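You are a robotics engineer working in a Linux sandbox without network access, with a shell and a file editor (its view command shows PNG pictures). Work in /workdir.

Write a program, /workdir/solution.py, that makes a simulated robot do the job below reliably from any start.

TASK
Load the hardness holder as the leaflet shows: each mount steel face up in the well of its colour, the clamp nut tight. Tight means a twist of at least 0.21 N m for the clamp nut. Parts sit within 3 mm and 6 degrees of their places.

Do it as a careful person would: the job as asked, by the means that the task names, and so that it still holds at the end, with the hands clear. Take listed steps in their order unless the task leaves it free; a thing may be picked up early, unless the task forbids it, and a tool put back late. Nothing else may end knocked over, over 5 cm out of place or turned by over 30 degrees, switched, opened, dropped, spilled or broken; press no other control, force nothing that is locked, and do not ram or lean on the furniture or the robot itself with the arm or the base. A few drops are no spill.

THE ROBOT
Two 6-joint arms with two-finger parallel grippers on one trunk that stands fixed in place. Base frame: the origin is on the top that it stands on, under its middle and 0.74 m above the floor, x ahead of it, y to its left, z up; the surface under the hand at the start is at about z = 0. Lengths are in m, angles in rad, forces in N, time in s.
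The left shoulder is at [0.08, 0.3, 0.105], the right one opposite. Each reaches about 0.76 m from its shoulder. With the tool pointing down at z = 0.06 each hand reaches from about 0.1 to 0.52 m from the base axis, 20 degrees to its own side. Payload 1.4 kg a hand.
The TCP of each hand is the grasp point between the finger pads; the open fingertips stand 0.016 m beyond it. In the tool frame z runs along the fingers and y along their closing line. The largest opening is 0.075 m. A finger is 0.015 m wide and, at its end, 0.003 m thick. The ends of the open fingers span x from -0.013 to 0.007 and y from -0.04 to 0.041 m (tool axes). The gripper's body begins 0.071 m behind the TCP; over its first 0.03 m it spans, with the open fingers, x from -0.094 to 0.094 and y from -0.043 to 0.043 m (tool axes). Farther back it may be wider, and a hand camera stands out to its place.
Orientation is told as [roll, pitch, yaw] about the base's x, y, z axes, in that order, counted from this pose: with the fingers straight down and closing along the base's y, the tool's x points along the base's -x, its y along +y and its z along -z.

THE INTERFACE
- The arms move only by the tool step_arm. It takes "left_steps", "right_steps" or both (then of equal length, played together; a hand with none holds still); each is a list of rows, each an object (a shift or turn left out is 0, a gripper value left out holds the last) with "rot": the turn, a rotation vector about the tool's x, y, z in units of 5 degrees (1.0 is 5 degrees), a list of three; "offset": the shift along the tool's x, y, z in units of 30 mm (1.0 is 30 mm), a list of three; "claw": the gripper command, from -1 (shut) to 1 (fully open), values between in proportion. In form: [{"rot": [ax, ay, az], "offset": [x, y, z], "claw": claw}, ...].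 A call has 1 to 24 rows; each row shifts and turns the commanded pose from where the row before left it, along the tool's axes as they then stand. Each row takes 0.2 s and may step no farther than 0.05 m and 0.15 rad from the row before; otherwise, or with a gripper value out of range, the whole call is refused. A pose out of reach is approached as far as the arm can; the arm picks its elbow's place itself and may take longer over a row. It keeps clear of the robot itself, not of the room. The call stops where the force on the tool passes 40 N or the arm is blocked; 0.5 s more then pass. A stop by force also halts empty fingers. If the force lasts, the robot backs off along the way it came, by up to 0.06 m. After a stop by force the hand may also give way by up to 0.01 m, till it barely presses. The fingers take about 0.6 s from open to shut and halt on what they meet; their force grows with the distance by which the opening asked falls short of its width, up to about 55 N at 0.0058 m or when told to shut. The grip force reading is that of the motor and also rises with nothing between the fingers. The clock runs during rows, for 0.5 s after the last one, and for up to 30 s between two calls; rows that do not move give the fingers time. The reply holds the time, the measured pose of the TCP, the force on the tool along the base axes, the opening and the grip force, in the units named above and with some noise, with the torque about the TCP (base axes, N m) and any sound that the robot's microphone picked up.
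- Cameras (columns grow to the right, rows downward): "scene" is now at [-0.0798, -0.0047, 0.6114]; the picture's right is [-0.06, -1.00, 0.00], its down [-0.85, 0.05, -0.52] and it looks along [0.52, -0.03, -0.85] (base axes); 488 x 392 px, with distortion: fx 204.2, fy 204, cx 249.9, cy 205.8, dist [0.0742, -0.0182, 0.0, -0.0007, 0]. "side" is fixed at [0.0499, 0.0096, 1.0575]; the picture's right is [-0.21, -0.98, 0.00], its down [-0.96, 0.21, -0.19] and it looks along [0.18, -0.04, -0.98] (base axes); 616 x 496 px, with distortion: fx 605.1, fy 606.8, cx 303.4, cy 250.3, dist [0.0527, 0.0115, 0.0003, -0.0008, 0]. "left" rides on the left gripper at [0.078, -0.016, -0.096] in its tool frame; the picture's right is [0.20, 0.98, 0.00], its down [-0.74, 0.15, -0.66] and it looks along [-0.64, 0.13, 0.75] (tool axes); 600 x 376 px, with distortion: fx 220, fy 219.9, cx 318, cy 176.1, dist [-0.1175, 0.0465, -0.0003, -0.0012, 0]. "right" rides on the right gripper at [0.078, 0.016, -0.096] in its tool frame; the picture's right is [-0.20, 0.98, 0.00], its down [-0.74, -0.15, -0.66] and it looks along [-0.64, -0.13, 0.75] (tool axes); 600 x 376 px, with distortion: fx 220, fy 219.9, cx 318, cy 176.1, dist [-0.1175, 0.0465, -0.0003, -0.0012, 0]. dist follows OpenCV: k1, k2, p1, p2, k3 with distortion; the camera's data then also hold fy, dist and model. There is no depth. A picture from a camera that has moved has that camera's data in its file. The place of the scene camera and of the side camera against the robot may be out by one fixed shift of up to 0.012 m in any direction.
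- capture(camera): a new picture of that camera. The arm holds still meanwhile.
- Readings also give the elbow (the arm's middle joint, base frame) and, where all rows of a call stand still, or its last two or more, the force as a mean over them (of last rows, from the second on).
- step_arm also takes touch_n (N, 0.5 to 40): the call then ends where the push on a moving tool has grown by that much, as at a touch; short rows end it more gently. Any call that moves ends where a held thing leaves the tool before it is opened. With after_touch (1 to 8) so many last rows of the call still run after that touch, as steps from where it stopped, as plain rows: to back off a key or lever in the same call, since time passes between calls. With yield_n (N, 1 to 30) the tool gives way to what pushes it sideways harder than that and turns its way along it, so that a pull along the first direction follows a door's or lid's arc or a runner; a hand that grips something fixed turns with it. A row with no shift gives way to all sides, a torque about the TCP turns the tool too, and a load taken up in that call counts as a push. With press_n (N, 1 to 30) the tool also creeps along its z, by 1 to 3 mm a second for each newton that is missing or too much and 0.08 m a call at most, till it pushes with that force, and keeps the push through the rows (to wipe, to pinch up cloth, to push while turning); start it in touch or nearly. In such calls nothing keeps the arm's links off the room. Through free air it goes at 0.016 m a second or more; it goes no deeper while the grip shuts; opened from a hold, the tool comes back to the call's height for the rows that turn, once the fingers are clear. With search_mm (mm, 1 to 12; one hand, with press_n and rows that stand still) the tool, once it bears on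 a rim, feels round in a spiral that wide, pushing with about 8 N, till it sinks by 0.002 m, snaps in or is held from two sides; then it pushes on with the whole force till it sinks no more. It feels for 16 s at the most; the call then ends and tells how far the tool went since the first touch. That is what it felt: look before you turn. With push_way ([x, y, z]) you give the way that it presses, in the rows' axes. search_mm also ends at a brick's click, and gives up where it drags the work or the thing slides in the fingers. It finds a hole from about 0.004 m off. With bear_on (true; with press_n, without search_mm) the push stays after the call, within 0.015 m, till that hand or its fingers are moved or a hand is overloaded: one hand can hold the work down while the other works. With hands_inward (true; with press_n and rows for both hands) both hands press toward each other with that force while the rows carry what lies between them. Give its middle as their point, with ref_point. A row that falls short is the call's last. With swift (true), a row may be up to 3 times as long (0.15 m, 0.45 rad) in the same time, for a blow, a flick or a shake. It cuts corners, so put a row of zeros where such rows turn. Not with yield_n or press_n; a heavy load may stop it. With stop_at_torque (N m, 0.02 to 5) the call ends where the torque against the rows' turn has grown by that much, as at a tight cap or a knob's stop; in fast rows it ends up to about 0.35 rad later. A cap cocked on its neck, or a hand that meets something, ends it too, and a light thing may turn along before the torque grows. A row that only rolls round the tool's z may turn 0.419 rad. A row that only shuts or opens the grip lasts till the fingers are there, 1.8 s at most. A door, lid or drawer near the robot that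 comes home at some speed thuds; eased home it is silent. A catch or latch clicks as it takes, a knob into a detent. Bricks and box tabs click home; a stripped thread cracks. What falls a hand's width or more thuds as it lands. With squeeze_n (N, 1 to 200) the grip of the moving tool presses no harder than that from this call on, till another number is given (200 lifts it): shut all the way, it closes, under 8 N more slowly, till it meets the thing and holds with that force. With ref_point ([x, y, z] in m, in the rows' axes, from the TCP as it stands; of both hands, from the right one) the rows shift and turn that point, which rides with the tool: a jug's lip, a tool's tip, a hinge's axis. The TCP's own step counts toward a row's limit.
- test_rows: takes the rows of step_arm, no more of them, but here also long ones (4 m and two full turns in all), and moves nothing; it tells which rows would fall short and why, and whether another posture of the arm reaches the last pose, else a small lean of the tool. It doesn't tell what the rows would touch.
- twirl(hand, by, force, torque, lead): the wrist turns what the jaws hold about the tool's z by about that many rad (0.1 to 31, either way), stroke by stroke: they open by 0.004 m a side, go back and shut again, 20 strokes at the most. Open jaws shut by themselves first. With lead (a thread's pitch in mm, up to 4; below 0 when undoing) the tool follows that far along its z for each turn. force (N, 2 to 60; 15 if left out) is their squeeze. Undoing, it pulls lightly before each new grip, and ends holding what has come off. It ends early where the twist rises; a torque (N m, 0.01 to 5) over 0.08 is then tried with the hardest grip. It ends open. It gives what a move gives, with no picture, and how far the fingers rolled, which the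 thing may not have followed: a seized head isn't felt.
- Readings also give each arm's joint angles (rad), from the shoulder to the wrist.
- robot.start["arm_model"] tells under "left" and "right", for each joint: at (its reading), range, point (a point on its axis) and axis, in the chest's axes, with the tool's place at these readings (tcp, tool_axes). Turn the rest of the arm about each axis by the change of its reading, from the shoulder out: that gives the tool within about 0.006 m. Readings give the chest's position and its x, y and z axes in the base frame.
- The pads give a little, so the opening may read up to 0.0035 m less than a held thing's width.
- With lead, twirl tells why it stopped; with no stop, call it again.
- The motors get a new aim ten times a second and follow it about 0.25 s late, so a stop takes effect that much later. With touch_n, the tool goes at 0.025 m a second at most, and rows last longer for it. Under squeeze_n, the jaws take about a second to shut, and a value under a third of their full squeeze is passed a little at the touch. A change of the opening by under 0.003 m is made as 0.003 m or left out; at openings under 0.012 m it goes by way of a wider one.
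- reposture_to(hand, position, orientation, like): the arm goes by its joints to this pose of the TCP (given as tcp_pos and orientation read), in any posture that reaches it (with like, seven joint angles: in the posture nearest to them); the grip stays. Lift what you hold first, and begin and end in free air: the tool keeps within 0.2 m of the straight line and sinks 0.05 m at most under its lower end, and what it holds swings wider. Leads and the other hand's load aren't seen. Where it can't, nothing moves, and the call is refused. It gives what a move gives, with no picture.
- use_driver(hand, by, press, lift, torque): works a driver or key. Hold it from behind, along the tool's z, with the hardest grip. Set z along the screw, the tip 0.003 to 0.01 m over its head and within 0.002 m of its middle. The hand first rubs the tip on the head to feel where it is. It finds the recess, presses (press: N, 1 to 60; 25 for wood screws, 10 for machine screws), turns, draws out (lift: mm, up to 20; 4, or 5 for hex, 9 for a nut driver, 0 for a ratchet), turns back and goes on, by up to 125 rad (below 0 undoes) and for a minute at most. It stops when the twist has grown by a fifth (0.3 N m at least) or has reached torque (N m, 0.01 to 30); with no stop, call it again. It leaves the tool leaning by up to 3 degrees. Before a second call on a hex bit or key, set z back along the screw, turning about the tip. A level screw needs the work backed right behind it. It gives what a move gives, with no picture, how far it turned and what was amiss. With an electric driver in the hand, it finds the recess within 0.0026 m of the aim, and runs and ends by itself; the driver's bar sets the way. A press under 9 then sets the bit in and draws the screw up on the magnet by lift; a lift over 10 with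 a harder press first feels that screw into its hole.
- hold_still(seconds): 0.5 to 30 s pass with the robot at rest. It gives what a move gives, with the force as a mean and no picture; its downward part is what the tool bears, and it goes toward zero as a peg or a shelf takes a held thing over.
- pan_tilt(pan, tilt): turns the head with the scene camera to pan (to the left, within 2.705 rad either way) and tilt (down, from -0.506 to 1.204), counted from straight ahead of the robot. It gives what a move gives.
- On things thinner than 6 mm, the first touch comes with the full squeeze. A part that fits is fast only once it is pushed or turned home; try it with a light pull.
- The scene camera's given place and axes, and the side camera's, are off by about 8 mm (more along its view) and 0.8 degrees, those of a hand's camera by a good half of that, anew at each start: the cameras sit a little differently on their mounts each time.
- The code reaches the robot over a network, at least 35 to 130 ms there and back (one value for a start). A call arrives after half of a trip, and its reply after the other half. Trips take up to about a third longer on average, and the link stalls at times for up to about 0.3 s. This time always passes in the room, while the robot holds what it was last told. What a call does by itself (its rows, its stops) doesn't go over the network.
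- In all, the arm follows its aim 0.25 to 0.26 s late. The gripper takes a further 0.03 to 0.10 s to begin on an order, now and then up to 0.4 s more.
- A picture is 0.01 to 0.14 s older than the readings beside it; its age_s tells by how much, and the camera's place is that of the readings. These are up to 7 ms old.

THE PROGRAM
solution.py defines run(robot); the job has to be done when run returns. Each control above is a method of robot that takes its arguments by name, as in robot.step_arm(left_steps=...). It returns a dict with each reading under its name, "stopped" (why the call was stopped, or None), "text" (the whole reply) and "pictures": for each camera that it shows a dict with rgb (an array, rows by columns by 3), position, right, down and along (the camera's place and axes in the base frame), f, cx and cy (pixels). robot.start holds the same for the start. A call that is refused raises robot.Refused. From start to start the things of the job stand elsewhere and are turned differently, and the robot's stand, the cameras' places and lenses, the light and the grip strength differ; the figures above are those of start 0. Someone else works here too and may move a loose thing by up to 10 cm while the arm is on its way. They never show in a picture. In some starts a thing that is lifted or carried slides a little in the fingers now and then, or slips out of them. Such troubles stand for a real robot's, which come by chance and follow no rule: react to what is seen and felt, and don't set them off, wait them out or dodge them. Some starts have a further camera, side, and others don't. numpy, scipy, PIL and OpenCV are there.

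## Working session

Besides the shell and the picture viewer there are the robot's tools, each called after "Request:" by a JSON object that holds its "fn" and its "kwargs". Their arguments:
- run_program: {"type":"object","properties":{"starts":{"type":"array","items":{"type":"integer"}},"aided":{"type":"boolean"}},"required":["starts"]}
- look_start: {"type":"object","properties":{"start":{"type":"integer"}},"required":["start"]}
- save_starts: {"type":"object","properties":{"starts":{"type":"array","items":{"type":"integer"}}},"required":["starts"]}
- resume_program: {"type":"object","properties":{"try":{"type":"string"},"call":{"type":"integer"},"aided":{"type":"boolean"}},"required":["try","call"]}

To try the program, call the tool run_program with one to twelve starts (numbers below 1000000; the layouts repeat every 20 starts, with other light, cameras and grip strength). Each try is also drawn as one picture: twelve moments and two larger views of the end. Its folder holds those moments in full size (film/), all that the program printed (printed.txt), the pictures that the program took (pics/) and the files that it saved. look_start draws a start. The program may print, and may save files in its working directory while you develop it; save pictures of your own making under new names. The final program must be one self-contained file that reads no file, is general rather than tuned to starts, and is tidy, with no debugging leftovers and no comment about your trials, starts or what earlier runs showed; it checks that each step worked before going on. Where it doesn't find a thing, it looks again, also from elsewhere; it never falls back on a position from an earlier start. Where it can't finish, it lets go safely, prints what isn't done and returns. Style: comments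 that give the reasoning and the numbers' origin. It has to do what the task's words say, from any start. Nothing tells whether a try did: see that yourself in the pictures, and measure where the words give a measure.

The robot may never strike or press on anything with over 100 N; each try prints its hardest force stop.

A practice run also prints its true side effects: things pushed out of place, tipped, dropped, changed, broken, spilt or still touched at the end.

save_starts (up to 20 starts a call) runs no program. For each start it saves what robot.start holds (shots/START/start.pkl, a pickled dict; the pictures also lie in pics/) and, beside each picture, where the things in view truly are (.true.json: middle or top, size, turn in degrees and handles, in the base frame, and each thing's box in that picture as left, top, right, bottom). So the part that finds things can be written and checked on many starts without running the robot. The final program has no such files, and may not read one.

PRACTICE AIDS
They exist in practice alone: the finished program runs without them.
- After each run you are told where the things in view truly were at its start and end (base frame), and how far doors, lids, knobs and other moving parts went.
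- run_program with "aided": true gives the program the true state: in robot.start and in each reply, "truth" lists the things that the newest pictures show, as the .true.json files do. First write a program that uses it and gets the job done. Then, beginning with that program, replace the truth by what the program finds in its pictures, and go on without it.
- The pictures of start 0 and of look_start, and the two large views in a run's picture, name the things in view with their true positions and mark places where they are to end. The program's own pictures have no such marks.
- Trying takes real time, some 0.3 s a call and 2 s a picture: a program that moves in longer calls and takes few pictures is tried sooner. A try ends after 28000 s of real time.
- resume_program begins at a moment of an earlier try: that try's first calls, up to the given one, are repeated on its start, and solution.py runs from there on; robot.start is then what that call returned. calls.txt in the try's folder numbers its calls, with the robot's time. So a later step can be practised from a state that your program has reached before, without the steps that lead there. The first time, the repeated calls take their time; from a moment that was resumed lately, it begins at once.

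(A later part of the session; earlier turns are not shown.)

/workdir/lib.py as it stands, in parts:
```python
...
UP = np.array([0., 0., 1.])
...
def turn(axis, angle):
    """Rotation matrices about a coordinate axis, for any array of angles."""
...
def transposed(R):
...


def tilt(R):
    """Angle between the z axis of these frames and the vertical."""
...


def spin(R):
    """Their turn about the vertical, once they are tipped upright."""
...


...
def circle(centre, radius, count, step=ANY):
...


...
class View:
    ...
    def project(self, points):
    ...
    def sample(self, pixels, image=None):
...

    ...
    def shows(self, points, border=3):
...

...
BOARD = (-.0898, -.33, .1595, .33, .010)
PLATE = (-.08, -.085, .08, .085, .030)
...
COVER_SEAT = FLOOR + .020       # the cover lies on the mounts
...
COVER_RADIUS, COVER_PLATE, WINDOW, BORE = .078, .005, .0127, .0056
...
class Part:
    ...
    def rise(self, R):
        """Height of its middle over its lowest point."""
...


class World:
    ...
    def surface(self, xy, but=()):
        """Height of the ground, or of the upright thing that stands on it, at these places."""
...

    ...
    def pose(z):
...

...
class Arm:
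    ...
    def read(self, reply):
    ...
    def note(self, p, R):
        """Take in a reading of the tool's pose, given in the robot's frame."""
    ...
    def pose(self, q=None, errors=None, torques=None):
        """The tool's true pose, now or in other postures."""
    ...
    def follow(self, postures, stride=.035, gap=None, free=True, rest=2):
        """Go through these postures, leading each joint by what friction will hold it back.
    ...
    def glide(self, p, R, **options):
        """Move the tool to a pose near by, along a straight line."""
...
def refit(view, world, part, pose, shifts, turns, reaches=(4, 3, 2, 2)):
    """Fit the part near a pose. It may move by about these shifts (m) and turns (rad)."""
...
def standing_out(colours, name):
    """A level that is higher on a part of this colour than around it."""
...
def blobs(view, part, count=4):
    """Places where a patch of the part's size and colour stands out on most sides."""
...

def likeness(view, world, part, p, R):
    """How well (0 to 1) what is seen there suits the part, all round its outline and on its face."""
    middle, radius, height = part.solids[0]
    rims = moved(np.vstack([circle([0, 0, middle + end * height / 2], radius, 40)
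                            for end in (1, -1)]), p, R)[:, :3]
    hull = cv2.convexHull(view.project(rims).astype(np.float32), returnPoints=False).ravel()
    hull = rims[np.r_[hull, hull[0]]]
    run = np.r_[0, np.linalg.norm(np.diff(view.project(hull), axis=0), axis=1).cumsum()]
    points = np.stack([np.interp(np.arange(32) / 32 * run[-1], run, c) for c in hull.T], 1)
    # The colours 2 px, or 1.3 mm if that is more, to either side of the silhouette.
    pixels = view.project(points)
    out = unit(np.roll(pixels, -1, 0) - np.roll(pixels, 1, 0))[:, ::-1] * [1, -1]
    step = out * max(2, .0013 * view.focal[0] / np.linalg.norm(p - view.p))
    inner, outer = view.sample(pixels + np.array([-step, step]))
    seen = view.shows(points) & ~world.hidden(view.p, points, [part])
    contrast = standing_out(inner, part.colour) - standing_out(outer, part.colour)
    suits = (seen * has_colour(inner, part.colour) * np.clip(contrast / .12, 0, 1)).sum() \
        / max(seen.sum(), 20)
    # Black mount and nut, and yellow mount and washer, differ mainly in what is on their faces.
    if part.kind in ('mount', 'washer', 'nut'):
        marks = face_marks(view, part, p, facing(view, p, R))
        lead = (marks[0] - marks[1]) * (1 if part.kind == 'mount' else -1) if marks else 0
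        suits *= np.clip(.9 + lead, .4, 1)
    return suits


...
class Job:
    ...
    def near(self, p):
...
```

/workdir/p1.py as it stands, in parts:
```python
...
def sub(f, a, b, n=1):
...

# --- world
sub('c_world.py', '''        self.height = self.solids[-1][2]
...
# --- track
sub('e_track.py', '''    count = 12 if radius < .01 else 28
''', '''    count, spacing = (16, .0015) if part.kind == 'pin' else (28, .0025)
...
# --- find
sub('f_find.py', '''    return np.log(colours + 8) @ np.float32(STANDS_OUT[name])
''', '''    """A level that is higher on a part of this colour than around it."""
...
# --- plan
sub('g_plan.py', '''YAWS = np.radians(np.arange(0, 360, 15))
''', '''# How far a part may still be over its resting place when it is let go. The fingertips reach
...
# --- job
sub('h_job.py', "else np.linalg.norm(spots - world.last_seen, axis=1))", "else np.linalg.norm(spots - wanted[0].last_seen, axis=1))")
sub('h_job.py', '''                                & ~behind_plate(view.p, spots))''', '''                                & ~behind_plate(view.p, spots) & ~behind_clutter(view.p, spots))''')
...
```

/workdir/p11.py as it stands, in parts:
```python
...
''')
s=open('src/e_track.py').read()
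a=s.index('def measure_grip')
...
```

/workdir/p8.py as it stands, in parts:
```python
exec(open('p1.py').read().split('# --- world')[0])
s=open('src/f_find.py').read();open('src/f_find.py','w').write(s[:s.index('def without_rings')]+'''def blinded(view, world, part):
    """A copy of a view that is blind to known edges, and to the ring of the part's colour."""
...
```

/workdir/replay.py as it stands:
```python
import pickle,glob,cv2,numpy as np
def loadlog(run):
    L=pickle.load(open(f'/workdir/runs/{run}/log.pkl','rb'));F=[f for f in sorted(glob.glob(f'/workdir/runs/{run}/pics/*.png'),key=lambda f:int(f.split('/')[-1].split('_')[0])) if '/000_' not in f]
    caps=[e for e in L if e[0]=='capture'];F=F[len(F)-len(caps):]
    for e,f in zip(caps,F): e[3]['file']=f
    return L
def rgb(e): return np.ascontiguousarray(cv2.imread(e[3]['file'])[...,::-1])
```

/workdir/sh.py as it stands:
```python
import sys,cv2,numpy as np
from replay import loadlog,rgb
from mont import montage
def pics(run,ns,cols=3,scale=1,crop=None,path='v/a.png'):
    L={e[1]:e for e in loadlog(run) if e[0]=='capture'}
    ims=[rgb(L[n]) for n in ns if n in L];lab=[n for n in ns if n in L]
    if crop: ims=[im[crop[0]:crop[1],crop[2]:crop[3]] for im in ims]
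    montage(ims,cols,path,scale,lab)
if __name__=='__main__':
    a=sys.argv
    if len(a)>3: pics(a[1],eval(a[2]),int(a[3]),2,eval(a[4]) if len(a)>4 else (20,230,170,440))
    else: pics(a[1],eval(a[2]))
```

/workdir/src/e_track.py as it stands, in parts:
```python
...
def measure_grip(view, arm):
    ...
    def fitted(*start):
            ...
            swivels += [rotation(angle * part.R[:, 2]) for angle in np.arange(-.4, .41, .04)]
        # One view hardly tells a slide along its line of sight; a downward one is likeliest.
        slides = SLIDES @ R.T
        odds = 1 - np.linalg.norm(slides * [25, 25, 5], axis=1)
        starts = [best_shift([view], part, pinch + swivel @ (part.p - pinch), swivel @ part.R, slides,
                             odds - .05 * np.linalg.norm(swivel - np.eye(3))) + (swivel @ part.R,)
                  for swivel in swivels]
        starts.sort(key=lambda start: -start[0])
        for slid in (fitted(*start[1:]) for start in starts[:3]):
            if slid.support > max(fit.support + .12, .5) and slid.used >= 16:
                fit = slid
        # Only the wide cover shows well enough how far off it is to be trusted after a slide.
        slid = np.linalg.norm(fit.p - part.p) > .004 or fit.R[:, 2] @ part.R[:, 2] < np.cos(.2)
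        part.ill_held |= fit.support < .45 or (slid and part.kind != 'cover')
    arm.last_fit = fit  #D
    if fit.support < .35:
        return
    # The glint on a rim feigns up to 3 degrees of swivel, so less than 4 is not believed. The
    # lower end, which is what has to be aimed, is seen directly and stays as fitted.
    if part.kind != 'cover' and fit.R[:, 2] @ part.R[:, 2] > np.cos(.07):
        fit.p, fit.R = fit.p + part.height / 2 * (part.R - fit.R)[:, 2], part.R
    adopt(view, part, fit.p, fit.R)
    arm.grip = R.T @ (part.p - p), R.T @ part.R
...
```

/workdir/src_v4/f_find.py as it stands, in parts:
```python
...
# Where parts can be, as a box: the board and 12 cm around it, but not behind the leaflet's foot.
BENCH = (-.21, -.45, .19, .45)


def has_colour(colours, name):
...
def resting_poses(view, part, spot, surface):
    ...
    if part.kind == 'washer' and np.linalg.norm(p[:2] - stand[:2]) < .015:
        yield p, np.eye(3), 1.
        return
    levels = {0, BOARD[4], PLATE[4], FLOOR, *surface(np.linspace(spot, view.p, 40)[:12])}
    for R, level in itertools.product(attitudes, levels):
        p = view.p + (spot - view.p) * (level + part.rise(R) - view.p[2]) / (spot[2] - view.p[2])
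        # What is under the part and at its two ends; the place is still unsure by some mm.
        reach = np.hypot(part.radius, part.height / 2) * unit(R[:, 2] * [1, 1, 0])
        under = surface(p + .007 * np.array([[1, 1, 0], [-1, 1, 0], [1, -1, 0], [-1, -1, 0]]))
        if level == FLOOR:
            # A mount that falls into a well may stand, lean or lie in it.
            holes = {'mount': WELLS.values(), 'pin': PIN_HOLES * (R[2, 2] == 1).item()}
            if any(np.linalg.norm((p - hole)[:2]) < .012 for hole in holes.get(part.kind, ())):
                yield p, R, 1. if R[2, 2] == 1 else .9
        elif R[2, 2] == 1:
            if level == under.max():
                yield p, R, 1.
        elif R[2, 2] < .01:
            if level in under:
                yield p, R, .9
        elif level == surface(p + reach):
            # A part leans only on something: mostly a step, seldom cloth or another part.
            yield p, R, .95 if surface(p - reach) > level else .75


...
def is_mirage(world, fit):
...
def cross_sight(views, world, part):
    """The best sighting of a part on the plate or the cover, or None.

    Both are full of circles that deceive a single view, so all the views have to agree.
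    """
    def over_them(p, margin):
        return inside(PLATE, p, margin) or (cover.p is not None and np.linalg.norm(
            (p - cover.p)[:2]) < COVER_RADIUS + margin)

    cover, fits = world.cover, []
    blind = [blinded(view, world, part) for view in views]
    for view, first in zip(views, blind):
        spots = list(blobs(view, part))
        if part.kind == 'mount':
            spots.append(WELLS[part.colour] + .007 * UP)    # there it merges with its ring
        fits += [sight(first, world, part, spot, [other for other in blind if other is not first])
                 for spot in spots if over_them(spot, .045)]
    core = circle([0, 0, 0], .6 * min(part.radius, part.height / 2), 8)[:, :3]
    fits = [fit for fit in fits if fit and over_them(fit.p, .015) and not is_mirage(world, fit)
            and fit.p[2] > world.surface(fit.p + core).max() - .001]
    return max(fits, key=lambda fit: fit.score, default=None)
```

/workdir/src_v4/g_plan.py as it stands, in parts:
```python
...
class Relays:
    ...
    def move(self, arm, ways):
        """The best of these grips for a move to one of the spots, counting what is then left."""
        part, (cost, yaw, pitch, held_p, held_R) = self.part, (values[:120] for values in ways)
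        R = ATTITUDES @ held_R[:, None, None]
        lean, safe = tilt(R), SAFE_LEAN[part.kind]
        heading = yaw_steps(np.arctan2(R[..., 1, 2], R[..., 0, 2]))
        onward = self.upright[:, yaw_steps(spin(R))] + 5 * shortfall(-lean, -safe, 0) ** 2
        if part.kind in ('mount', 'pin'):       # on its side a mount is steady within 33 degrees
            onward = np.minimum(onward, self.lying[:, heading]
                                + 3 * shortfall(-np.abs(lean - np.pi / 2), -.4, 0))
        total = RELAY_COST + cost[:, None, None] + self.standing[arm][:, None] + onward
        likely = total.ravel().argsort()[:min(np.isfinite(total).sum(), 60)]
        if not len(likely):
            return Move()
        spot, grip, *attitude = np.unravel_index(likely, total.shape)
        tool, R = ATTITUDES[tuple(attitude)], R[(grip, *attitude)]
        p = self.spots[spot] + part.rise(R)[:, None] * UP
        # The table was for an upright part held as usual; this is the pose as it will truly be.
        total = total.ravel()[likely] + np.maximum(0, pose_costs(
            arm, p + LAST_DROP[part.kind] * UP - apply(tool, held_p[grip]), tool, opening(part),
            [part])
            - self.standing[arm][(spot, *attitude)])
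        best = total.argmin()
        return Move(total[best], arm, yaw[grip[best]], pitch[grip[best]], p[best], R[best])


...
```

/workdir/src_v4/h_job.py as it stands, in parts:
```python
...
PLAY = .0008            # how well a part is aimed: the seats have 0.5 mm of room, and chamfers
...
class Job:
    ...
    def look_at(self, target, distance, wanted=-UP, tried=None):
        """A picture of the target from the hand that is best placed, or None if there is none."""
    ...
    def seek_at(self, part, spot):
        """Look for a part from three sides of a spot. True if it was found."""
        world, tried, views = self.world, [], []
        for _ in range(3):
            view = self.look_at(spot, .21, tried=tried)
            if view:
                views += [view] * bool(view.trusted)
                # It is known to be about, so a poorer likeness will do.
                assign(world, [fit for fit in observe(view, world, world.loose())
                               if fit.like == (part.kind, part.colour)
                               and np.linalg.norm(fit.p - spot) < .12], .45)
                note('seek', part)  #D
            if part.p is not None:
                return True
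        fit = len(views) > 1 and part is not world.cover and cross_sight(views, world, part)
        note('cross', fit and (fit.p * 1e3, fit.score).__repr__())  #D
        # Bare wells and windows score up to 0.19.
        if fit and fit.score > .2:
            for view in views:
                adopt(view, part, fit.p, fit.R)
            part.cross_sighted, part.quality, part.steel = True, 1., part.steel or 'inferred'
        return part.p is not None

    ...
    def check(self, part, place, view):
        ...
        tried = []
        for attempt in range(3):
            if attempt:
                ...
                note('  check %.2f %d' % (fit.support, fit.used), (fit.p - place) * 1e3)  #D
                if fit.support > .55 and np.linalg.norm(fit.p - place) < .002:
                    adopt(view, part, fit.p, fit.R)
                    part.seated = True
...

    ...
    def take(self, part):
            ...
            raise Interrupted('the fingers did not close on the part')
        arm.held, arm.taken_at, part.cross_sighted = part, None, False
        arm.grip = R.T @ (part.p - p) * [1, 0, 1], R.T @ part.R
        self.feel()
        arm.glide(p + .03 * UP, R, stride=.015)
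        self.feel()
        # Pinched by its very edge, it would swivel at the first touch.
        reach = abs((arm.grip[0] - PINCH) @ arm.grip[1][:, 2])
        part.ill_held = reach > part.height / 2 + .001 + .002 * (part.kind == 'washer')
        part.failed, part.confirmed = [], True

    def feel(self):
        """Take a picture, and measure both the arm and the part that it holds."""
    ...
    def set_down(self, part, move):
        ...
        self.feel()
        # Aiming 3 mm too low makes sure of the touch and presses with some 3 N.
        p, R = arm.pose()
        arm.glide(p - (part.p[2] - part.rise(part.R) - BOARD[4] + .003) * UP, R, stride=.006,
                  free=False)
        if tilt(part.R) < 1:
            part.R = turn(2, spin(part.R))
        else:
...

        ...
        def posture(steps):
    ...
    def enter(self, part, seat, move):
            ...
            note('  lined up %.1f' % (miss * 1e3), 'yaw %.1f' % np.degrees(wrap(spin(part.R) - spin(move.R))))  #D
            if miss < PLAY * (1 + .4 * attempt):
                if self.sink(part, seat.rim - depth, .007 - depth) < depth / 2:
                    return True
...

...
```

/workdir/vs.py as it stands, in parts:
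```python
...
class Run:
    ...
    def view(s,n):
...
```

```bash
cd /workdir && cat > p12.py <<'EOF'
exec(open('p1.py').read().split('# --- world')[0])
sub('e_track.py', '''            if slid.support > max(fit.support + .12, .5) and slid.used >= 16:
''', '''            # It has to fit better, and not merely by hiding its misfits behind the fingers.
            if (slid.support > max(fit.support + .12, .5)
                    and slid.support * slid.used > max(fit.support * fit.used + 2, 10)):
''')
sub('e_track.py', '''        slid = np.linalg.norm(fit.p - part.p) > .004 or fit.R[:, 2] @ part.R[:, 2] < np.cos(.2)
        part.ill_held |= fit.support < .45 or (slid and part.kind != 'cover')
''', '''        far = np.linalg.norm(fit.p - part.p) > .004 or fit.R[:, 2] @ part.R[:, 2] < np.cos(.2)
        part.ill_held |= fit.support < .45 or (far and part.kind != 'cover')
''')
# upright next to an edge
sub('f_find.py', '''        under = surface(p + .007 * np.array([[1, 1, 0], [-1, 1, 0], [1, -1, 0], [-1, -1, 0]]))
''', '''        under = surface(p + .007 * CORNERS)
''')
sub('f_find.py', '''            if level == under.max():
''', '''            if level in under and level >= surface(p + max(part.radius - .008, 0) * CORNERS).max():
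''')
sub('f_find.py', '''BENCH = (-.21, -.45, .19, .45)
''', '''BENCH = (-.21, -.45, .19, .45)
CORNERS = np.array([[1, 1, 0], [-1, 1, 0], [1, -1, 0], [-1, -1, 0]])
''')
sub('g_plan.py', '''        if part.kind in ('mount', 'pin'):       # on its side a mount is steady within 33 degrees
''', '''        if part.kind in ('mount', 'pin', 'nut'):    # on its side a mount is steady within 33 deg
''')
# the job
sub('h_job.py', '''        arm.held, arm.taken_at, part.cross_sighted = part, None, False
''', '''        arm.held, arm.taken_at, part.cross_sighted, part.ill_held = part, None, False, False
''')
sub('h_job.py', '''        part.ill_held = reach > part.height / 2 + .001 + .002 * (part.kind == 'washer')
''', '''        part.ill_held |= reach > part.height / 2 + .001 + .002 * (part.kind == 'washer')
''')
sub('h_job.py', '''        # Aiming 3 mm too low makes sure of the touch and presses with some 3 N.
        p, R = arm.pose()
        arm.glide(p - (part.p[2] - part.rise(part.R) - BOARD[4] + .003) * UP, R, stride=.006,
                  free=False)
''', '''        # Aiming 3 mm too low makes sure of the touch and presses with some 3 N.
        p, R = arm.pose()
        beyond = .003 + .003 * part.ill_held
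        arm.glide(p - (part.p[2] - part.rise(part.R) - BOARD[4] + beyond) * UP, R, stride=.006,
                  free=False)
''')
sub('h_job.py', '''            if miss < PLAY * (1 + .4 * attempt):
''', '''            if part.ill_held:
                break
            if miss < PLAY * (1 + .4 * attempt):
''')
sub('h_job.py', '''            self.feel()
        else:
            arm.follow([posture(3.5)], stride=.015)
        for steps in (2, 1, 0):
''', '''            self.feel()
        else:
            arm.follow([posture(3.5)], stride=.015)
        for steps in (2, 1, 0)[:3 * (not part.ill_held)]:
''')
sub('h_job.py', '''                if fit.support > .55 and np.linalg.norm(fit.p - place) < .002:
''', '''                # On fewer than 12 points, the outline also fits a pin that lies across its hole.
                if fit.support > max(.55, 12 / (fit.used + 1e-9)) \\
                        and np.linalg.norm(fit.p - place) < .002:
''')
EOF
python3 p12.py && ./build.sh && export OMP_NUM_THREADS=1 OPENBLAS_NUM_THREADS=1; time python3 t41.py;  python3 t40.py | awk '$5=="True" || $6=="True"' | cut -c1-140; cat t34.py; awk '$1>=440' runs/021_start100/out.txt | head -30 | cut -c1-200
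```

```text
019_start66 150 3 green mount [119.  43.  28.] err [-1.5  4.3 -3.3] T 35 17 sup 0.72 27 [-4.2 -1.9 17.1] [-5.4 -1.6 19. ]
019_start66 382 6 second guide pin [-63.  -1.  42.] err [ 3.2 -0.3 -6.9] T 11 0 sup 0.88 14 [-2.  -0.1 20.2] [-5.8 -0.2 26.7]
020_start91 404 4 second guide pin [-70.   4.  57.] err [-3.9  4.4  7.6] T 0 1 sup 0.81 13 [-1.1 -0.2 18.8] [ 5.9  0.1 11.1]
020_start84 567 0 second guide pin [-67.  -9.  36.] err [-0.4  3.5 -0.3] T 90 90 sup 0.30 9 [-1.6  0.  15.9] [-1.6  0.  15.9]
021_start106 255 1 yellow mount [  3. 344.  41.] err [ 0.   0.6 -2.5] T 25 23 sup 0.85 24 [-3.9  0.1 16.8] [-5.6  0.3 21.3]
021_start106 369 1 first guide pin [106. -58.  42.] err [ 0.7  0.8 -0.8] T 0 1 sup 0.97 25 [-1.3 -0.  20.4] [-1.5 -0.2 30.9]
021_start118 406 2 washer [-13.  -2.  81.] err [-3.2  0.2 -6.7] T 41 1 sup 0.79 25 [ 1.1  0.1 11.9] [-4.3  0.3 20. ]
021_start113 449 0 clamp nut [ 3. 50. 57.] err [-1.9 -2.5  2.7] T 51 25 sup 0.68 32 [-3.1 -0.  12.4] [-0.3 -0.3 10.7]
021_start115 534 0 second guide pin [ 55. 340.  12.] err [ 2.  -1.3 -7.2] T 11 11 sup 0.66 20 [-6.4  0.  19.2] [-1.9  0.1 27.1]
369 carries
021_start106 369 first guide pin True err [ 0.7  0.8 -0.8] T 0 1 sup 0.97 25 [-1.5 -0.2 30.9] 0.09s
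021_start106 416 first guide pin True err [  5.   13.7 -15.3] T 0 86 sup 0.40 25 [-1.7 -0.3 30.7] 0.08s
021_start115 534 second guide pin True err [ 2.  -1.3 -7.2] T 11 11 sup 0.66 20 [-1.9  0.1 27.1] 0.08s
021_start113 449 clamp nut True err [-1.9 -2.5  2.7] T 51 25 sup 0.68 32 [-0.3 -0.3 10.7] 0.08s
021_start106 255 yellow mount True err [ 0.   0.6 -2.5] T 25 23 sup 0.85 24 [-5.6  0.3 21.3] 0.10s
import sys,time
from vs import *
from lib import *
R=Run(sys.argv[1]);name=sys.argv[2];lo,hi=map(int,sys.argv[3:5])
for n in sorted(R.V):
    if not lo<=n<=hi or R.V[n]['held']: continue
    v=R.view(n);w=v.world;part=[p for p in w.parts if p.name.startswith(name)][0];part.forget()
    c=np.array(eval(sys.argv[5]))*1e-3
    if not v.shows(c,10) or np.linalg.norm(c-v.p)>.33: continue
    t=time.time();fits=[f for f in observe(v,w,[]) if f.like==(part.kind,part.colour)]
    print(n,'d %.2f'%np.linalg.norm(c-v.p),'%.1fs'%(time.time()-t),' | '.join('%s T%.0f h%.0f sup %.2f like %.2f sc %.2f'%(f.p*1e3,np.degrees(tilt(f.R)),np.degrees(np.arctan2(f.R[1,2],f.R[0,2])),f.support,likeness(v,w,part,f.p,f.R),f.score) for f in sorted(fits,key=lambda f:-f.score)[:2]))
440   feel window (74.8 -205.6 20.4 T1 y-0) q1.0  true(75 -205 20 T0 y0) fix 0.88/54 sup 0.87 grip [-0.7 -0.2 13.3] [0.6 0.1] gap 33.1 F [0.8 1.  5.2]
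442   feel window (78.0 -207.6 48.1 T1 y-0) q1.0  true(78 -207 48 T1 y0) fix 0.88/50 sup 0.83 grip [-0.7 -0.1 13.1] [0.4 0.3] gap 33.1 F [ 0.8  0.3 -4.4]
442 put window (78.0 -207.6 48.1 T1 y-0) q1.0  true(78 -207 48 T1 y0) right cost 0.0 yaw 0 pitch 0 FINAL [ 0.  0. 52.] T0
442 DROP window (78.0 -207.6 48.1 T1 y-0) q1.0  true(78 -207 48 T1 y0) row 8 of 14
443 INTERRUPTED a part has slipped out of the fingers
447   check 0.26 153 [0.1 0.1 0. ]
449   check 0.23 135 [-0.   0.3 -0. ]
451 seek window ?
453 seek window ?
455 seek window ?
455 cross False
457 seek window ?
459 seek window ?
461 seek window ?
461 cross False
463 search ['window cover']
465 search ['window cover']
467 search ['window cover']
470 search ['window cover']
473 search ['window cover']
475 search ['window cover']
480 search ['window cover']
482 search ['window cover']
486 search ['window cover']
488 search ['window cover']
490 search ['window cover']
495 search ['window cover']
497 search ['window cover']
499 search ['window cover']
501 search ['window cover']
real	0m33.916s
user	0m53.466s
sys	0m8.062s
```

```bash
cd /workdir && cat > p13.py <<'EOF'
exec(open('p1.py').read().split('# --- world')[0])
s=open('src/e_track.py').read()
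a=s.index('        for slid in (fitted(');b=s.index('        # Only the wide cover shows')
s=s[:a]+'''        near = fit
        for slid in (fitted(*start[1:]) for start in starts[:3]):
            # It has to fit better, and not merely by hiding its misfits behind the fingers.
            lead = .12 + .3 * np.linalg.norm(slid.R[:, 2] - part.R[:, 2])
            if (slid.support > max(near.support + lead, fit.support, .5) and slid.used > 16
                    and slid.support * slid.used > near.support * near.used):
                fit = slid
'''+s[b:]
open('src/e_track.py','w').write(s)
EOF
python3 p13.py && ./build.sh && export OMP_NUM_THREADS=1 OPENBLAS_NUM_THREADS=1; python3 t41.py;  python3 t40.py | awk '$5=="True" || $6=="True"' | cut -c1-140
python3 - <<'EOF'
from vs import *
for run,n in (('021_start100',451),('021_start101',430)):
    R=Run(run)
    for k in sorted(R.V):
        if k>=n-6:
            t=[t for t in R.caps[k][3].get('truth') or [] if t['name']=='window cover']
            if t: print(run,k,(np.array(t[0]['centre'])-R.H)*1e3,t[0]['tilt'],t[0]['yaw']);break
    print([k for k in sorted(R.V) if k>=n-8][:14])
EOF
```

```text
020_start84 567 0 second guide pin [-67.  -9.  36.] err [-0.4  3.5 -0.3] T 90 90 sup 0.30 9 [-1.6  0.  15.9] [-1.6  0.  15.9]
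021_start106 255 1 yellow mount [  3. 344.  41.] err [ 0.   0.6 -2.5] T 25 23 sup 0.85 24 [-3.9  0.1 16.8] [-5.6  0.3 21.3]
021_start106 369 1 first guide pin [106. -58.  42.] err [ 0.7  0.8 -0.8] T 0 1 sup 0.97 25 [-1.3 -0.  20.4] [-1.5 -0.2 30.9]
021_start113 449 0 clamp nut [ 1. 47. 58.] err [-3.7 -5.3  4.3] T 40 25 sup 0.79 33 [-3.1 -0.  12.4] [ 2.9 -0.1  8.6]
021_start115 534 0 second guide pin [ 55. 340.  12.] err [ 2.  -1.3 -7.2] T 11 11 sup 0.66 20 [-6.4  0.  19.2] [-1.9  0.1 27.1]
369 carries
021_start106 369 first guide pin True err [ 0.7  0.8 -0.8] T 0 1 sup 0.97 25 [-1.5 -0.2 30.9] 0.12s
021_start106 416 first guide pin True err [  5.   13.7 -15.3] T 0 86 sup 0.40 25 [-1.7 -0.3 30.7] 0.11s
021_start115 534 second guide pin True err [ 2.  -1.3 -7.2] T 11 11 sup 0.66 20 [-1.9  0.1 27.1] 0.11s
021_start113 449 clamp nut True err [-3.7 -5.3  4.3] T 40 25 sup 0.79 33 [ 2.9 -0.1  8.6] 0.12s
021_start106 255 yellow mount True err [ 0.   0.6 -2.5] T 25 23 sup 0.85 24 [-5.6  0.3 21.3] 0.13s
021_start100 447 [ 49. -84.  42.] 17 -86.0
[447, 449, 451, 453, 455, 457, 459, 461, 463, 465, 467, 470, 473, 475]
021_start101 425 [ 35. -92.  42.] 17 -73.0
[423, 425, 427, 429, 431, 433, 435, 437, 439, 441, 443, 445, 447, 449]
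```

```bash
cd /workdir && python3 - <<'EOF'
import sh
sh.pics('021_start100',[447,451,453,455,457,459],3,path='v/a.png')
sh.pics('021_start101',[423,427,429,431,433,435],3,path='v/b.png')
import cv2,numpy as np
cv2.imwrite('v/a.png',np.vstack([cv2.imread('v/a.png'),cv2.imread('v/b.png')]))
EOF
```

```text
(no output)
```

View /workdir/v/a.png

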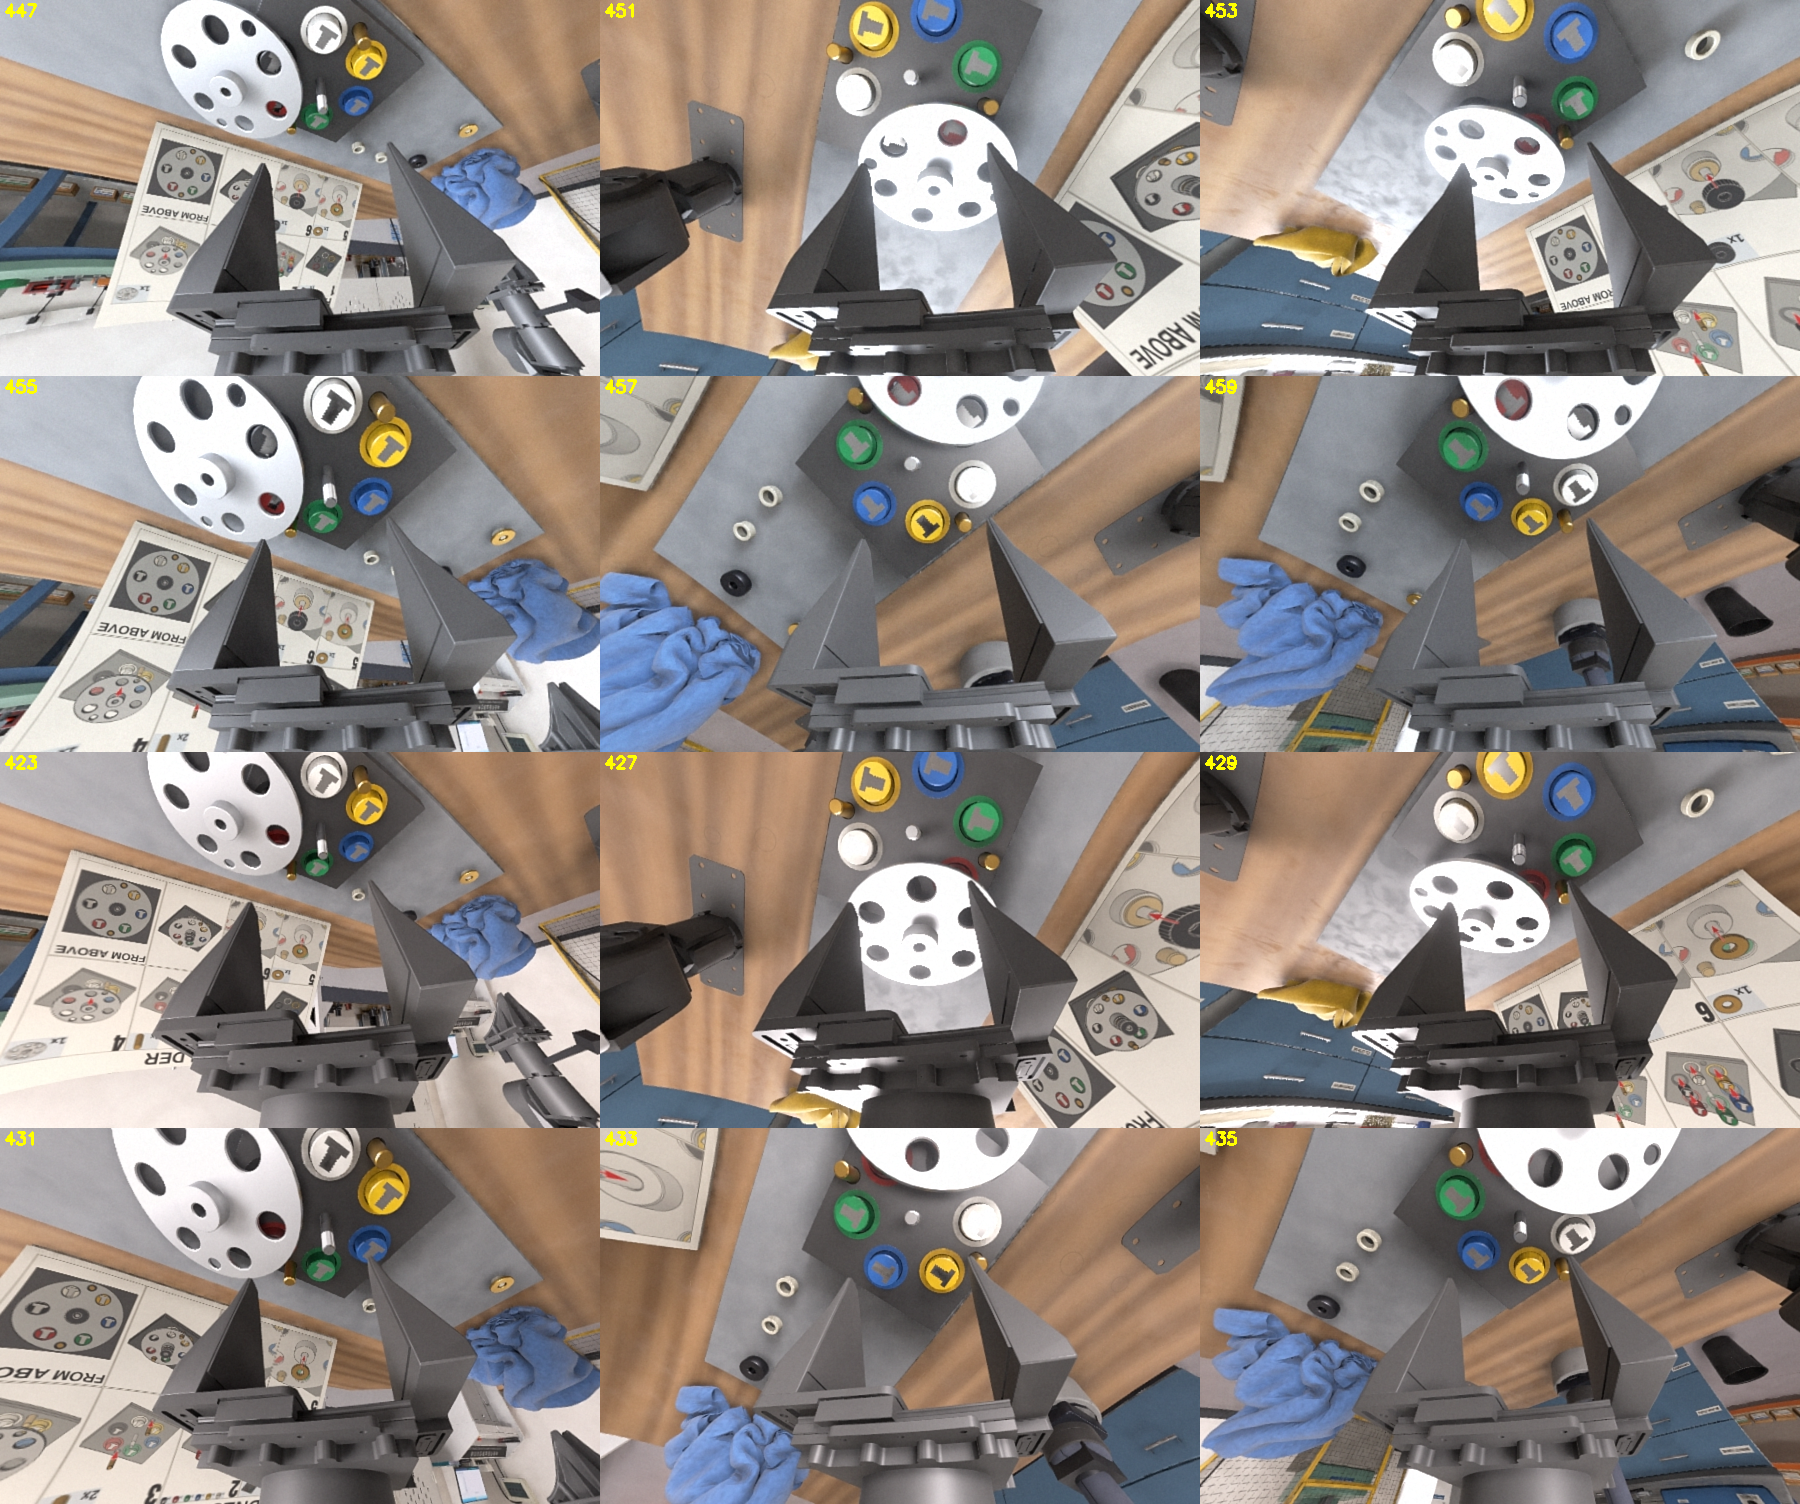

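```bash
cd /workdir && cat > p14.py <<'EOF'
exec(open('p1.py').read().split('# --- world')[0])
sub('f_find.py', '''def likeness(view, world, part, p, R):
''', '''def match_fallen_cover(view, world):
    """The best fit of a cover that lies on the holder, or leans away from it after a fall."""
    cover, tries = world.cover, []
    spots = np.mgrid[-.15:.151:.006, -.18:.181:.006, 0:1].reshape(3, -1).T
    top = cover.solids[0][0] + COVER_PLATE / 2
    for lean, level in itertools.product((0, .15, .3, .45), (0, BOARD[4], PLATE[4], COVER_SEAT)):
        R = turn(2, np.arctan2(spots[:, 1], spots[:, 0])) @ turn(1, lean)
        p = spots + (level + cover.rise(R))[:, None] * UP
        inner, outer = (p[:, None] + circle(top * UP, COVER_RADIUS + out, 24)[:, :3] @ transposed(R)
                        for out in (-.004, .004))
        seen = view.shows(inner) & view.shows(outer)
        inner, outer = (standing_out(view.sample(view.project(points)), cover.colour)
                        for points in (inner, outer))
        merit = (seen * np.clip((inner - outer) / .25, -1, 1)).sum(1) / np.maximum(seen.sum(1), 18)
        tries.append((merit.max(), p[merit.argmax()], R[merit.argmax()]))
    _, p, R = max(tries, key=lambda entry: entry[0])
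    for angles, reaches in ((range(0, 60, 10), (8, 6, 4, 3)), ((0, 60, 120), (3, 2, 2))):
        fit = max((refit(view, world, cover, (p, R @ turn(2, np.radians(angle))), .005 * np.eye(3),
                         .08 * np.eye(3), reaches) for angle in angles), key=lambda fit: fit.support)
        p, R = fit.p, fit.R
    fit.score = fit.support * min(fit.in_view / .7, 1)
    fit.sups = [fit.support]  #D
    return fit


def likeness(view, world, part, p, R):
''')
EOF
python3 p14.py && ./build.sh && cat > t42.py <<'EOF'
import time
from vs import *
from lib import *
for run,lo,hi,c in (('021_start100',447,505,[49,-84,42]),('021_start101',423,470,[35,-92,42])):
    R=Run(run);c=np.array(c)*1e-3
    for n in sorted(R.V):
        if not lo<=n<=hi: continue
        v=R.view(n);w=v.world
        if not v.shows(c,0): continue
        t=time.time();f=match_fallen_cover(v,w)
        print(run,n,v.trusted,'d %.2f'%np.linalg.norm(c-v.p),'%.1fs'%(time.time()-t),(f.p-c)*1e3,'T%.0f y%.0f sup %.2f view %.2f like %.2f'%(np.degrees(tilt(f.R)),np.degrees(spin(f.R)),f.support,f.in_view,likeness(v,w,w.cover,f.p,f.R)),'blobs',[np.round(b[:2]*1e3) for b in blobs(v,w.cover)])
EOF
export OMP_NUM_THREADS=1 OPENBLAS_NUM_THREADS=1; python3 t42.py; sed -n 1,135p src/a_geom.py | grep -n "def \|^[A-Z]" 
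```

```text
021_start100 447 True d 0.26 0.5s [-7.1 -5.8 14.9] T15 y-7 sup 0.40 view 0.97 like 0.63 blobs [array([ 80., -60.]), array([-12., 178.]), array([ 58., -80.]), array([-34., 176.])]
021_start100 449 True d 0.27 0.5s [-0.  -0.6  5.8] T9 y4 sup 0.43 view 0.89 like 0.72 blobs [array([ 78., -98.]), array([-10., -88.]), array([ 80., 170.])]
021_start100 451 True d 0.21 0.5s [-0.  -0.  -0.1] T16 y4 sup 0.88 view 0.68 like 0.98 blobs [array([ 52., -84.]), array([-30., -72.]), array([ -30., -104.])]
021_start100 453 True d 0.24 0.5s [-0.4 -0.7 10.3] T2 y4 sup 0.38 view 0.86 like 0.70 blobs [array([ 82., -94.]), array([-28., -80.]), array([-12., -84.])]
021_start100 455 True d 0.21 0.4s [ 42.3  14.9 -30.4] T8 y-24 sup 0.43 view 0.67 like 0.64 blobs [array([ 78., -64.]), array([-10., 176.]), array([-34., 176.]), array([  76., -122.])]
021_start100 463 True d 0.26 0.4s [ 0.1 -0.4 -1.6] T17 y4 sup 0.94 view 0.55 like 0.90 blobs [array([ 48., -82.]), array([-14., -82.]), array([ 78., 174.]), array([ -30., -100.])]
021_start100 465 True d 0.24 0.4s [-0.3 -0.2 -0.5] T17 y4 sup 0.96 view 0.87 like 1.00 blobs [array([ 46., -80.]), array([126., -24.]), array([  82., -102.]), array([  8., -58.])]
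021_start100 473 True d 0.29 0.5s [-0.6  0.   0. ] T17 y4 sup 0.96 view 0.90 like 1.00 blobs [array([ 32., -40.]), array([-22., -68.]), array([ 48., -80.]), array([  80., -142.])]
021_start100 475 True d 0.26 0.4s [-0.4 -0.9  0.8] T17 y4 sup 0.96 view 0.71 like 1.00 blobs [array([ 30., -52.]), array([ 48., -78.]), array([ 84., -82.])]
021_start100 486 True d 0.35 0.4s [ 15.9   4.4 -21.5] T7 y-6 sup 0.68 view 0.24 like 0.39 blobs [array([ -14., -144.]), array([ -16., -184.])]
021_start100 497 True d 0.29 0.5s [ 0.5 -0.4 -0.2] T17 y4 sup 0.89 view 0.70 like 0.90 blobs [array([  46., -110.]), array([-12.,   4.]), array([42.,  0.]), array([-32., 250.])]
021_start100 499 True d 0.28 0.4s [17.1 59.  30.3] T12 y70 sup 0.33 view 0.82 like 0.43 blobs [array([  54., -104.]), array([-18.,   2.]), array([  82., -104.]), array([-32., 250.])]
021_start100 503 True d 0.35 0.4s [-13.2  14.   19.6] T19 y12 sup 0.66 view 0.76 like 0.85 blobs [array([  74., -118.]), array([ -12., -110.]), array([-4., 46.])]
021_start100 505 True d 0.27 0.4s [-2.3 -0.7  5.3] T18 y-47 sup 0.45 view 0.99 like 0.93 blobs [array([ 80., -66.]), array([ 78., -96.]), array([  0., -84.]), array([  76., -140.])]
021_start101 423 True d 0.26 0.5s [ 0.7 -0.1 -0.3] T17 y17 sup 0.94 view 0.78 like 1.00 blobs [array([ 54., -80.]), array([-14., 176.]), array([ 80., -60.]), array([-34., 176.])]
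021_start101 425 True d 0.26 0.5s [ 0.6 -0.4 -0.1] T17 y17 sup 0.89 view 0.91 like 1.00 blobs [array([  78., -112.]), array([  44., -116.]), array([ 78., -76.]), array([124., -38.])]
021_start101 427 True d 0.22 0.5s [ 0.1 -0.2 -0.6] T16 y17 sup 0.90 view 0.57 like 0.90 blobs [array([ 34., -94.]), array([-10., -76.]), array([  0., -54.]), array([-14., -92.])]
021_start101 429 True d 0.25 0.5s [ 0.2 -0.2  0.6] T17 y17 sup 0.91 view 0.88 like 1.00 blobs [array([  40., -110.]), array([ 80., -96.]), array([ -8., -84.]), array([ -10., -186.])]
021_start101 431 True d 0.21 0.5s [ 0.4  0.  -0.3] T17 y17 sup 0.92 view 0.71 like 0.90 blobs [array([ 56., -80.]), array([-12., 176.]), array([-32., 176.]), array([ 78., -66.])]
021_start101 439 True d 0.26 0.5s [ 0.2 -0.2 -0.8] T17 y17 sup 0.94 view 0.63 like 0.95 blobs [array([ 30., -90.]), array([-10., -88.]), array([  6., -64.]), array([ 80., 174.])]
021_start101 449 True d 0.28 0.5s [-0.1  0.2  0.1] T17 y17 sup 0.91 view 1.00 like 1.00 blobs [array([  20., -106.]), array([ 84., -30.]), array([  0., -14.]), array([ 16., -64.])]
021_start101 451 True d 0.29 0.5s [-0.3  0.  -0.5] T17 y17 sup 0.94 view 0.62 like 0.71 blobs [array([ -10., -254.])]
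3:Order of work: six mounts, two guide pins, window cover, washer, clamp nut.
5:The arms are soft and their readings are off by degrees, so nothing is done on readings alone.
6:Each hand camera is calibrated against its own fingers, and every picture is matched against the
10:Unless said otherwise, lengths are in m and poses are in the holder's frame: origin on the table
26:UP = np.array([0., 0., 1.])
27:DOWN = np.diag([-1., 1., -1.])      # tool axes with the fingers down and closing along y
28:SIDE = {'left': 1, 'right': -1}
32:JOINT_AXES = (2, 1, 1, 1, 0, 2)
33:LINKS = np.array([[.02, 0, 0], [0, 0, .264], [.245, 0, .06], [0, 0, -.074], [0, 0, 0],
35:JOINT_LOW = np.array([-2.3, -1.47, -1.48, -3.04, -1.47, -2.0])
36:JOINT_HIGH = np.array([2.3, 1.99, 1.0, -.085, 1.47, 2.0])
39:def unit(v):
43:def wrap(angle, period=2 * np.pi):
47:def turn(axis, angle):
57:def rotation(vector):
61:def rotation_vector(R):
65:def apply(R, v):
69:def transposed(R):
73:def tilt(R):
78:def spin(R):
83:def tipped_to(axis):
89:def chain(q):
100:def inverse(p, R):
119:def joint_margin(q):
123:def gravity_torques(q):
```

```bash
cd /workdir && cat > p15.py <<'EOF'
exec(open('p1.py').read().split('# --- world')[0])
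s=open('src/f_find.py').read()
a=s.index('def match_fallen_cover');b=s.index('def likeness')
s=s[:a]+s[b:]
s=s.rstrip('\n')+'''


def fallen_cover(view, world):
    """The best sighting of a cover that lies on the holder, or leans away from it."""
    cover, tries = world.cover, []
    spots = np.mgrid[-.15:.151:.006, -.18:.181:.006, 0:1].reshape(3, -1).T
    top = (COVER_PLATE - cover.height / 2) * UP
    for lean, level in itertools.product((0, .15, .3, .45), (0, BOARD[4], PLATE[4], COVER_SEAT)):
        R = turn(2, np.arctan2(spots[:, 1], spots[:, 0])) @ turn(1, lean)
        p = spots + (level + cover.rise(R))[:, None] * UP
        rims = [p[:, None] + circle(top, COVER_RADIUS + out, 24)[:, :3] @ transposed(R)
                for out in (-.004, .004)]
        seen = view.shows(rims[0]) & view.shows(rims[1])
        inner, outer = (standing_out(view.sample(view.project(rim)), cover.colour) for rim in rims)
        # Brighter than what is round it, and evenly so, unlike the board round the dark plate.
        uneven = np.abs(inner - np.median(inner, 1, keepdims=True))
        merit = ((seen * (np.clip((inner - outer) / .25, -1, 1) - np.minimum(uneven / .25, 1))).sum(1)
                 / np.maximum(seen.sum(1), 18))
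        tries.append((merit.max(), p[merit.argmax()], R[merit.argmax()]))
    _, p, R = max(tries, key=lambda entry: entry[0])
    # The windows repeat after 60 degrees, the pins' holes after 180.
    for angles, reaches in ((range(0, 60, 10), (8, 6, 4, 3)), ((0, 60, 120), (3, 2, 2))):
        fit = max((refit(view, world, cover, (p, R @ turn(2, np.radians(angle))), .005 * np.eye(3),
                         .08 * np.eye(3), reaches) for angle in angles), key=lambda f: f.support)
        p, R = fit.p, fit.R
    fit.score = fit.support * min(fit.in_view / .55, 1)
    return fit


'''
open('src/f_find.py','w').write(s)
sub('h_job.py', '''            view = self.look_at(spot, .21, tried=tried)
''', '''            view = self.look_at(spot, .195 + part.solids[0][1], tried=tried)
''')
sub('h_job.py', '''        fit = len(views) > 1 and part is not world.cover and cross_sight(views, world, part)
        note('cross', fit and (fit.p * 1e3, fit.score).__repr__())  #D
        # Bare wells and windows score up to 0.19.
        if fit and fit.score > .2:
''', '''        # False matches score up to 0.7 for the cover, and bare wells and windows up to 0.19.
        if part is world.cover:
            fits, least = [fallen_cover(view, world) for view in views], .78
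        else:
            fits, least = cross_sight(views, world, part) if len(views) > 1 else [], .2
        fit = max(fits, key=lambda fit: fit.score, default=None)
        note('cross', fit and (fit.p * 1e3, fit.score).__repr__())  #D
        if fit and fit.score > least:
''')
sub('f_find.py', '''    """The best sighting of a part on the plate or the cover, or None.
''', '''    """The sightings of a part on the plate or the cover.
''')
sub('f_find.py', '''    fits = [fit for fit in fits if fit and over_them(fit.p, .015) and not is_mirage(world, fit)
            and fit.p[2] > world.surface(fit.p + core).max() - .001]
    return max(fits, key=lambda fit: fit.score, default=None)
''', '''    return [fit for fit in fits if fit and over_them(fit.p, .015) and not is_mirage(world, fit)
            and fit.p[2] > world.surface(fit.p + core).max() - .001]
''')
EOF
python3 p15.py && ./build.sh && sed -i 's/match_fallen_cover/fallen_cover/; s/,.blobs.,.*$/)/' t42.py && export OMP_NUM_THREADS=1 OPENBLAS_NUM_THREADS=1; python3 t42.py
```

```text
021_start100 447 True d 0.26 0.5s [ 25.6   1.  -11.2] T19 y4 sup 0.43 view 0.97 like 0.53
021_start100 449 True d 0.27 0.5s [-0.  -0.6  5.8] T9 y4 sup 0.43 view 0.89 like 0.72
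021_start100 451 True d 0.21 0.5s [-0.  -0.  -0.1] T16 y4 sup 0.88 view 0.68 like 0.98
021_start100 453 True d 0.24 0.5s [-8.3  2.1 13.2] T19 y8 sup 0.53 view 0.89 like 0.74
021_start100 455 True d 0.21 0.5s [ 0.2  0.  -0.3] T17 y4 sup 0.90 view 0.90 like 1.00
021_start100 463 True d 0.26 0.5s [ 0.1 -0.4 -1.6] T17 y4 sup 0.94 view 0.55 like 0.90
021_start100 465 True d 0.24 0.5s [-0.3 -0.2 -0.4] T17 y4 sup 0.96 view 0.87 like 1.00
021_start100 473 True d 0.29 0.5s [-0.6  0.   0. ] T17 y4 sup 0.96 view 0.90 like 1.00
021_start100 475 True d 0.26 0.5s [-0.4 -0.8  0.8] T17 y4 sup 0.96 view 0.71 like 1.00
021_start100 486 True d 0.35 0.5s [ 15.9   4.4 -21.5] T7 y-6 sup 0.68 view 0.24 like 0.39
021_start100 497 True d 0.29 0.5s [ 0.5 -0.4 -0.2] T17 y4 sup 0.89 view 0.70 like 0.90
021_start100 499 True d 0.28 0.5s [-10.4   5.9  -0.9] T23 y19 sup 0.33 view 0.61 like 0.48
021_start100 503 True d 0.35 0.5s [  1.  -11.1   5.6] T6 y-45 sup 0.49 view 0.63 like 0.65
021_start100 505 True d 0.27 0.5s [ 0.2 -0.2  0.2] T16 y4 sup 0.90 view 0.99 like 1.00
021_start101 423 True d 0.26 0.5s [ 0.7 -0.1 -0.3] T17 y17 sup 0.94 view 0.78 like 1.00
021_start101 425 True d 0.26 0.5s [ 0.6 -0.4 -0.1] T17 y17 sup 0.89 view 0.91 like 1.00
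021_start101 427 True d 0.22 0.5s [ 0.1 -0.2 -0.6] T16 y17 sup 0.90 view 0.57 like 0.90
021_start101 429 True d 0.25 0.5s [ 0.2 -0.2  0.6] T17 y17 sup 0.91 view 0.88 like 1.00
021_start101 431 True d 0.21 0.5s [ 0.4  0.  -0.3] T17 y17 sup 0.92 view 0.71 like 0.90
021_start101 439 True d 0.26 0.5s [ 0.2 -0.2 -0.8] T17 y17 sup 0.94 view 0.63 like 0.95
021_start101 449 True d 0.28 0.5s [-0.1  0.2  0.1] T17 y17 sup 0.91 view 1.00 like 1.00
021_start101 451 True d 0.29 0.5s [-0.3  0.1 -0.6] T17 y17 sup 0.95 view 0.62 like 0.70
```

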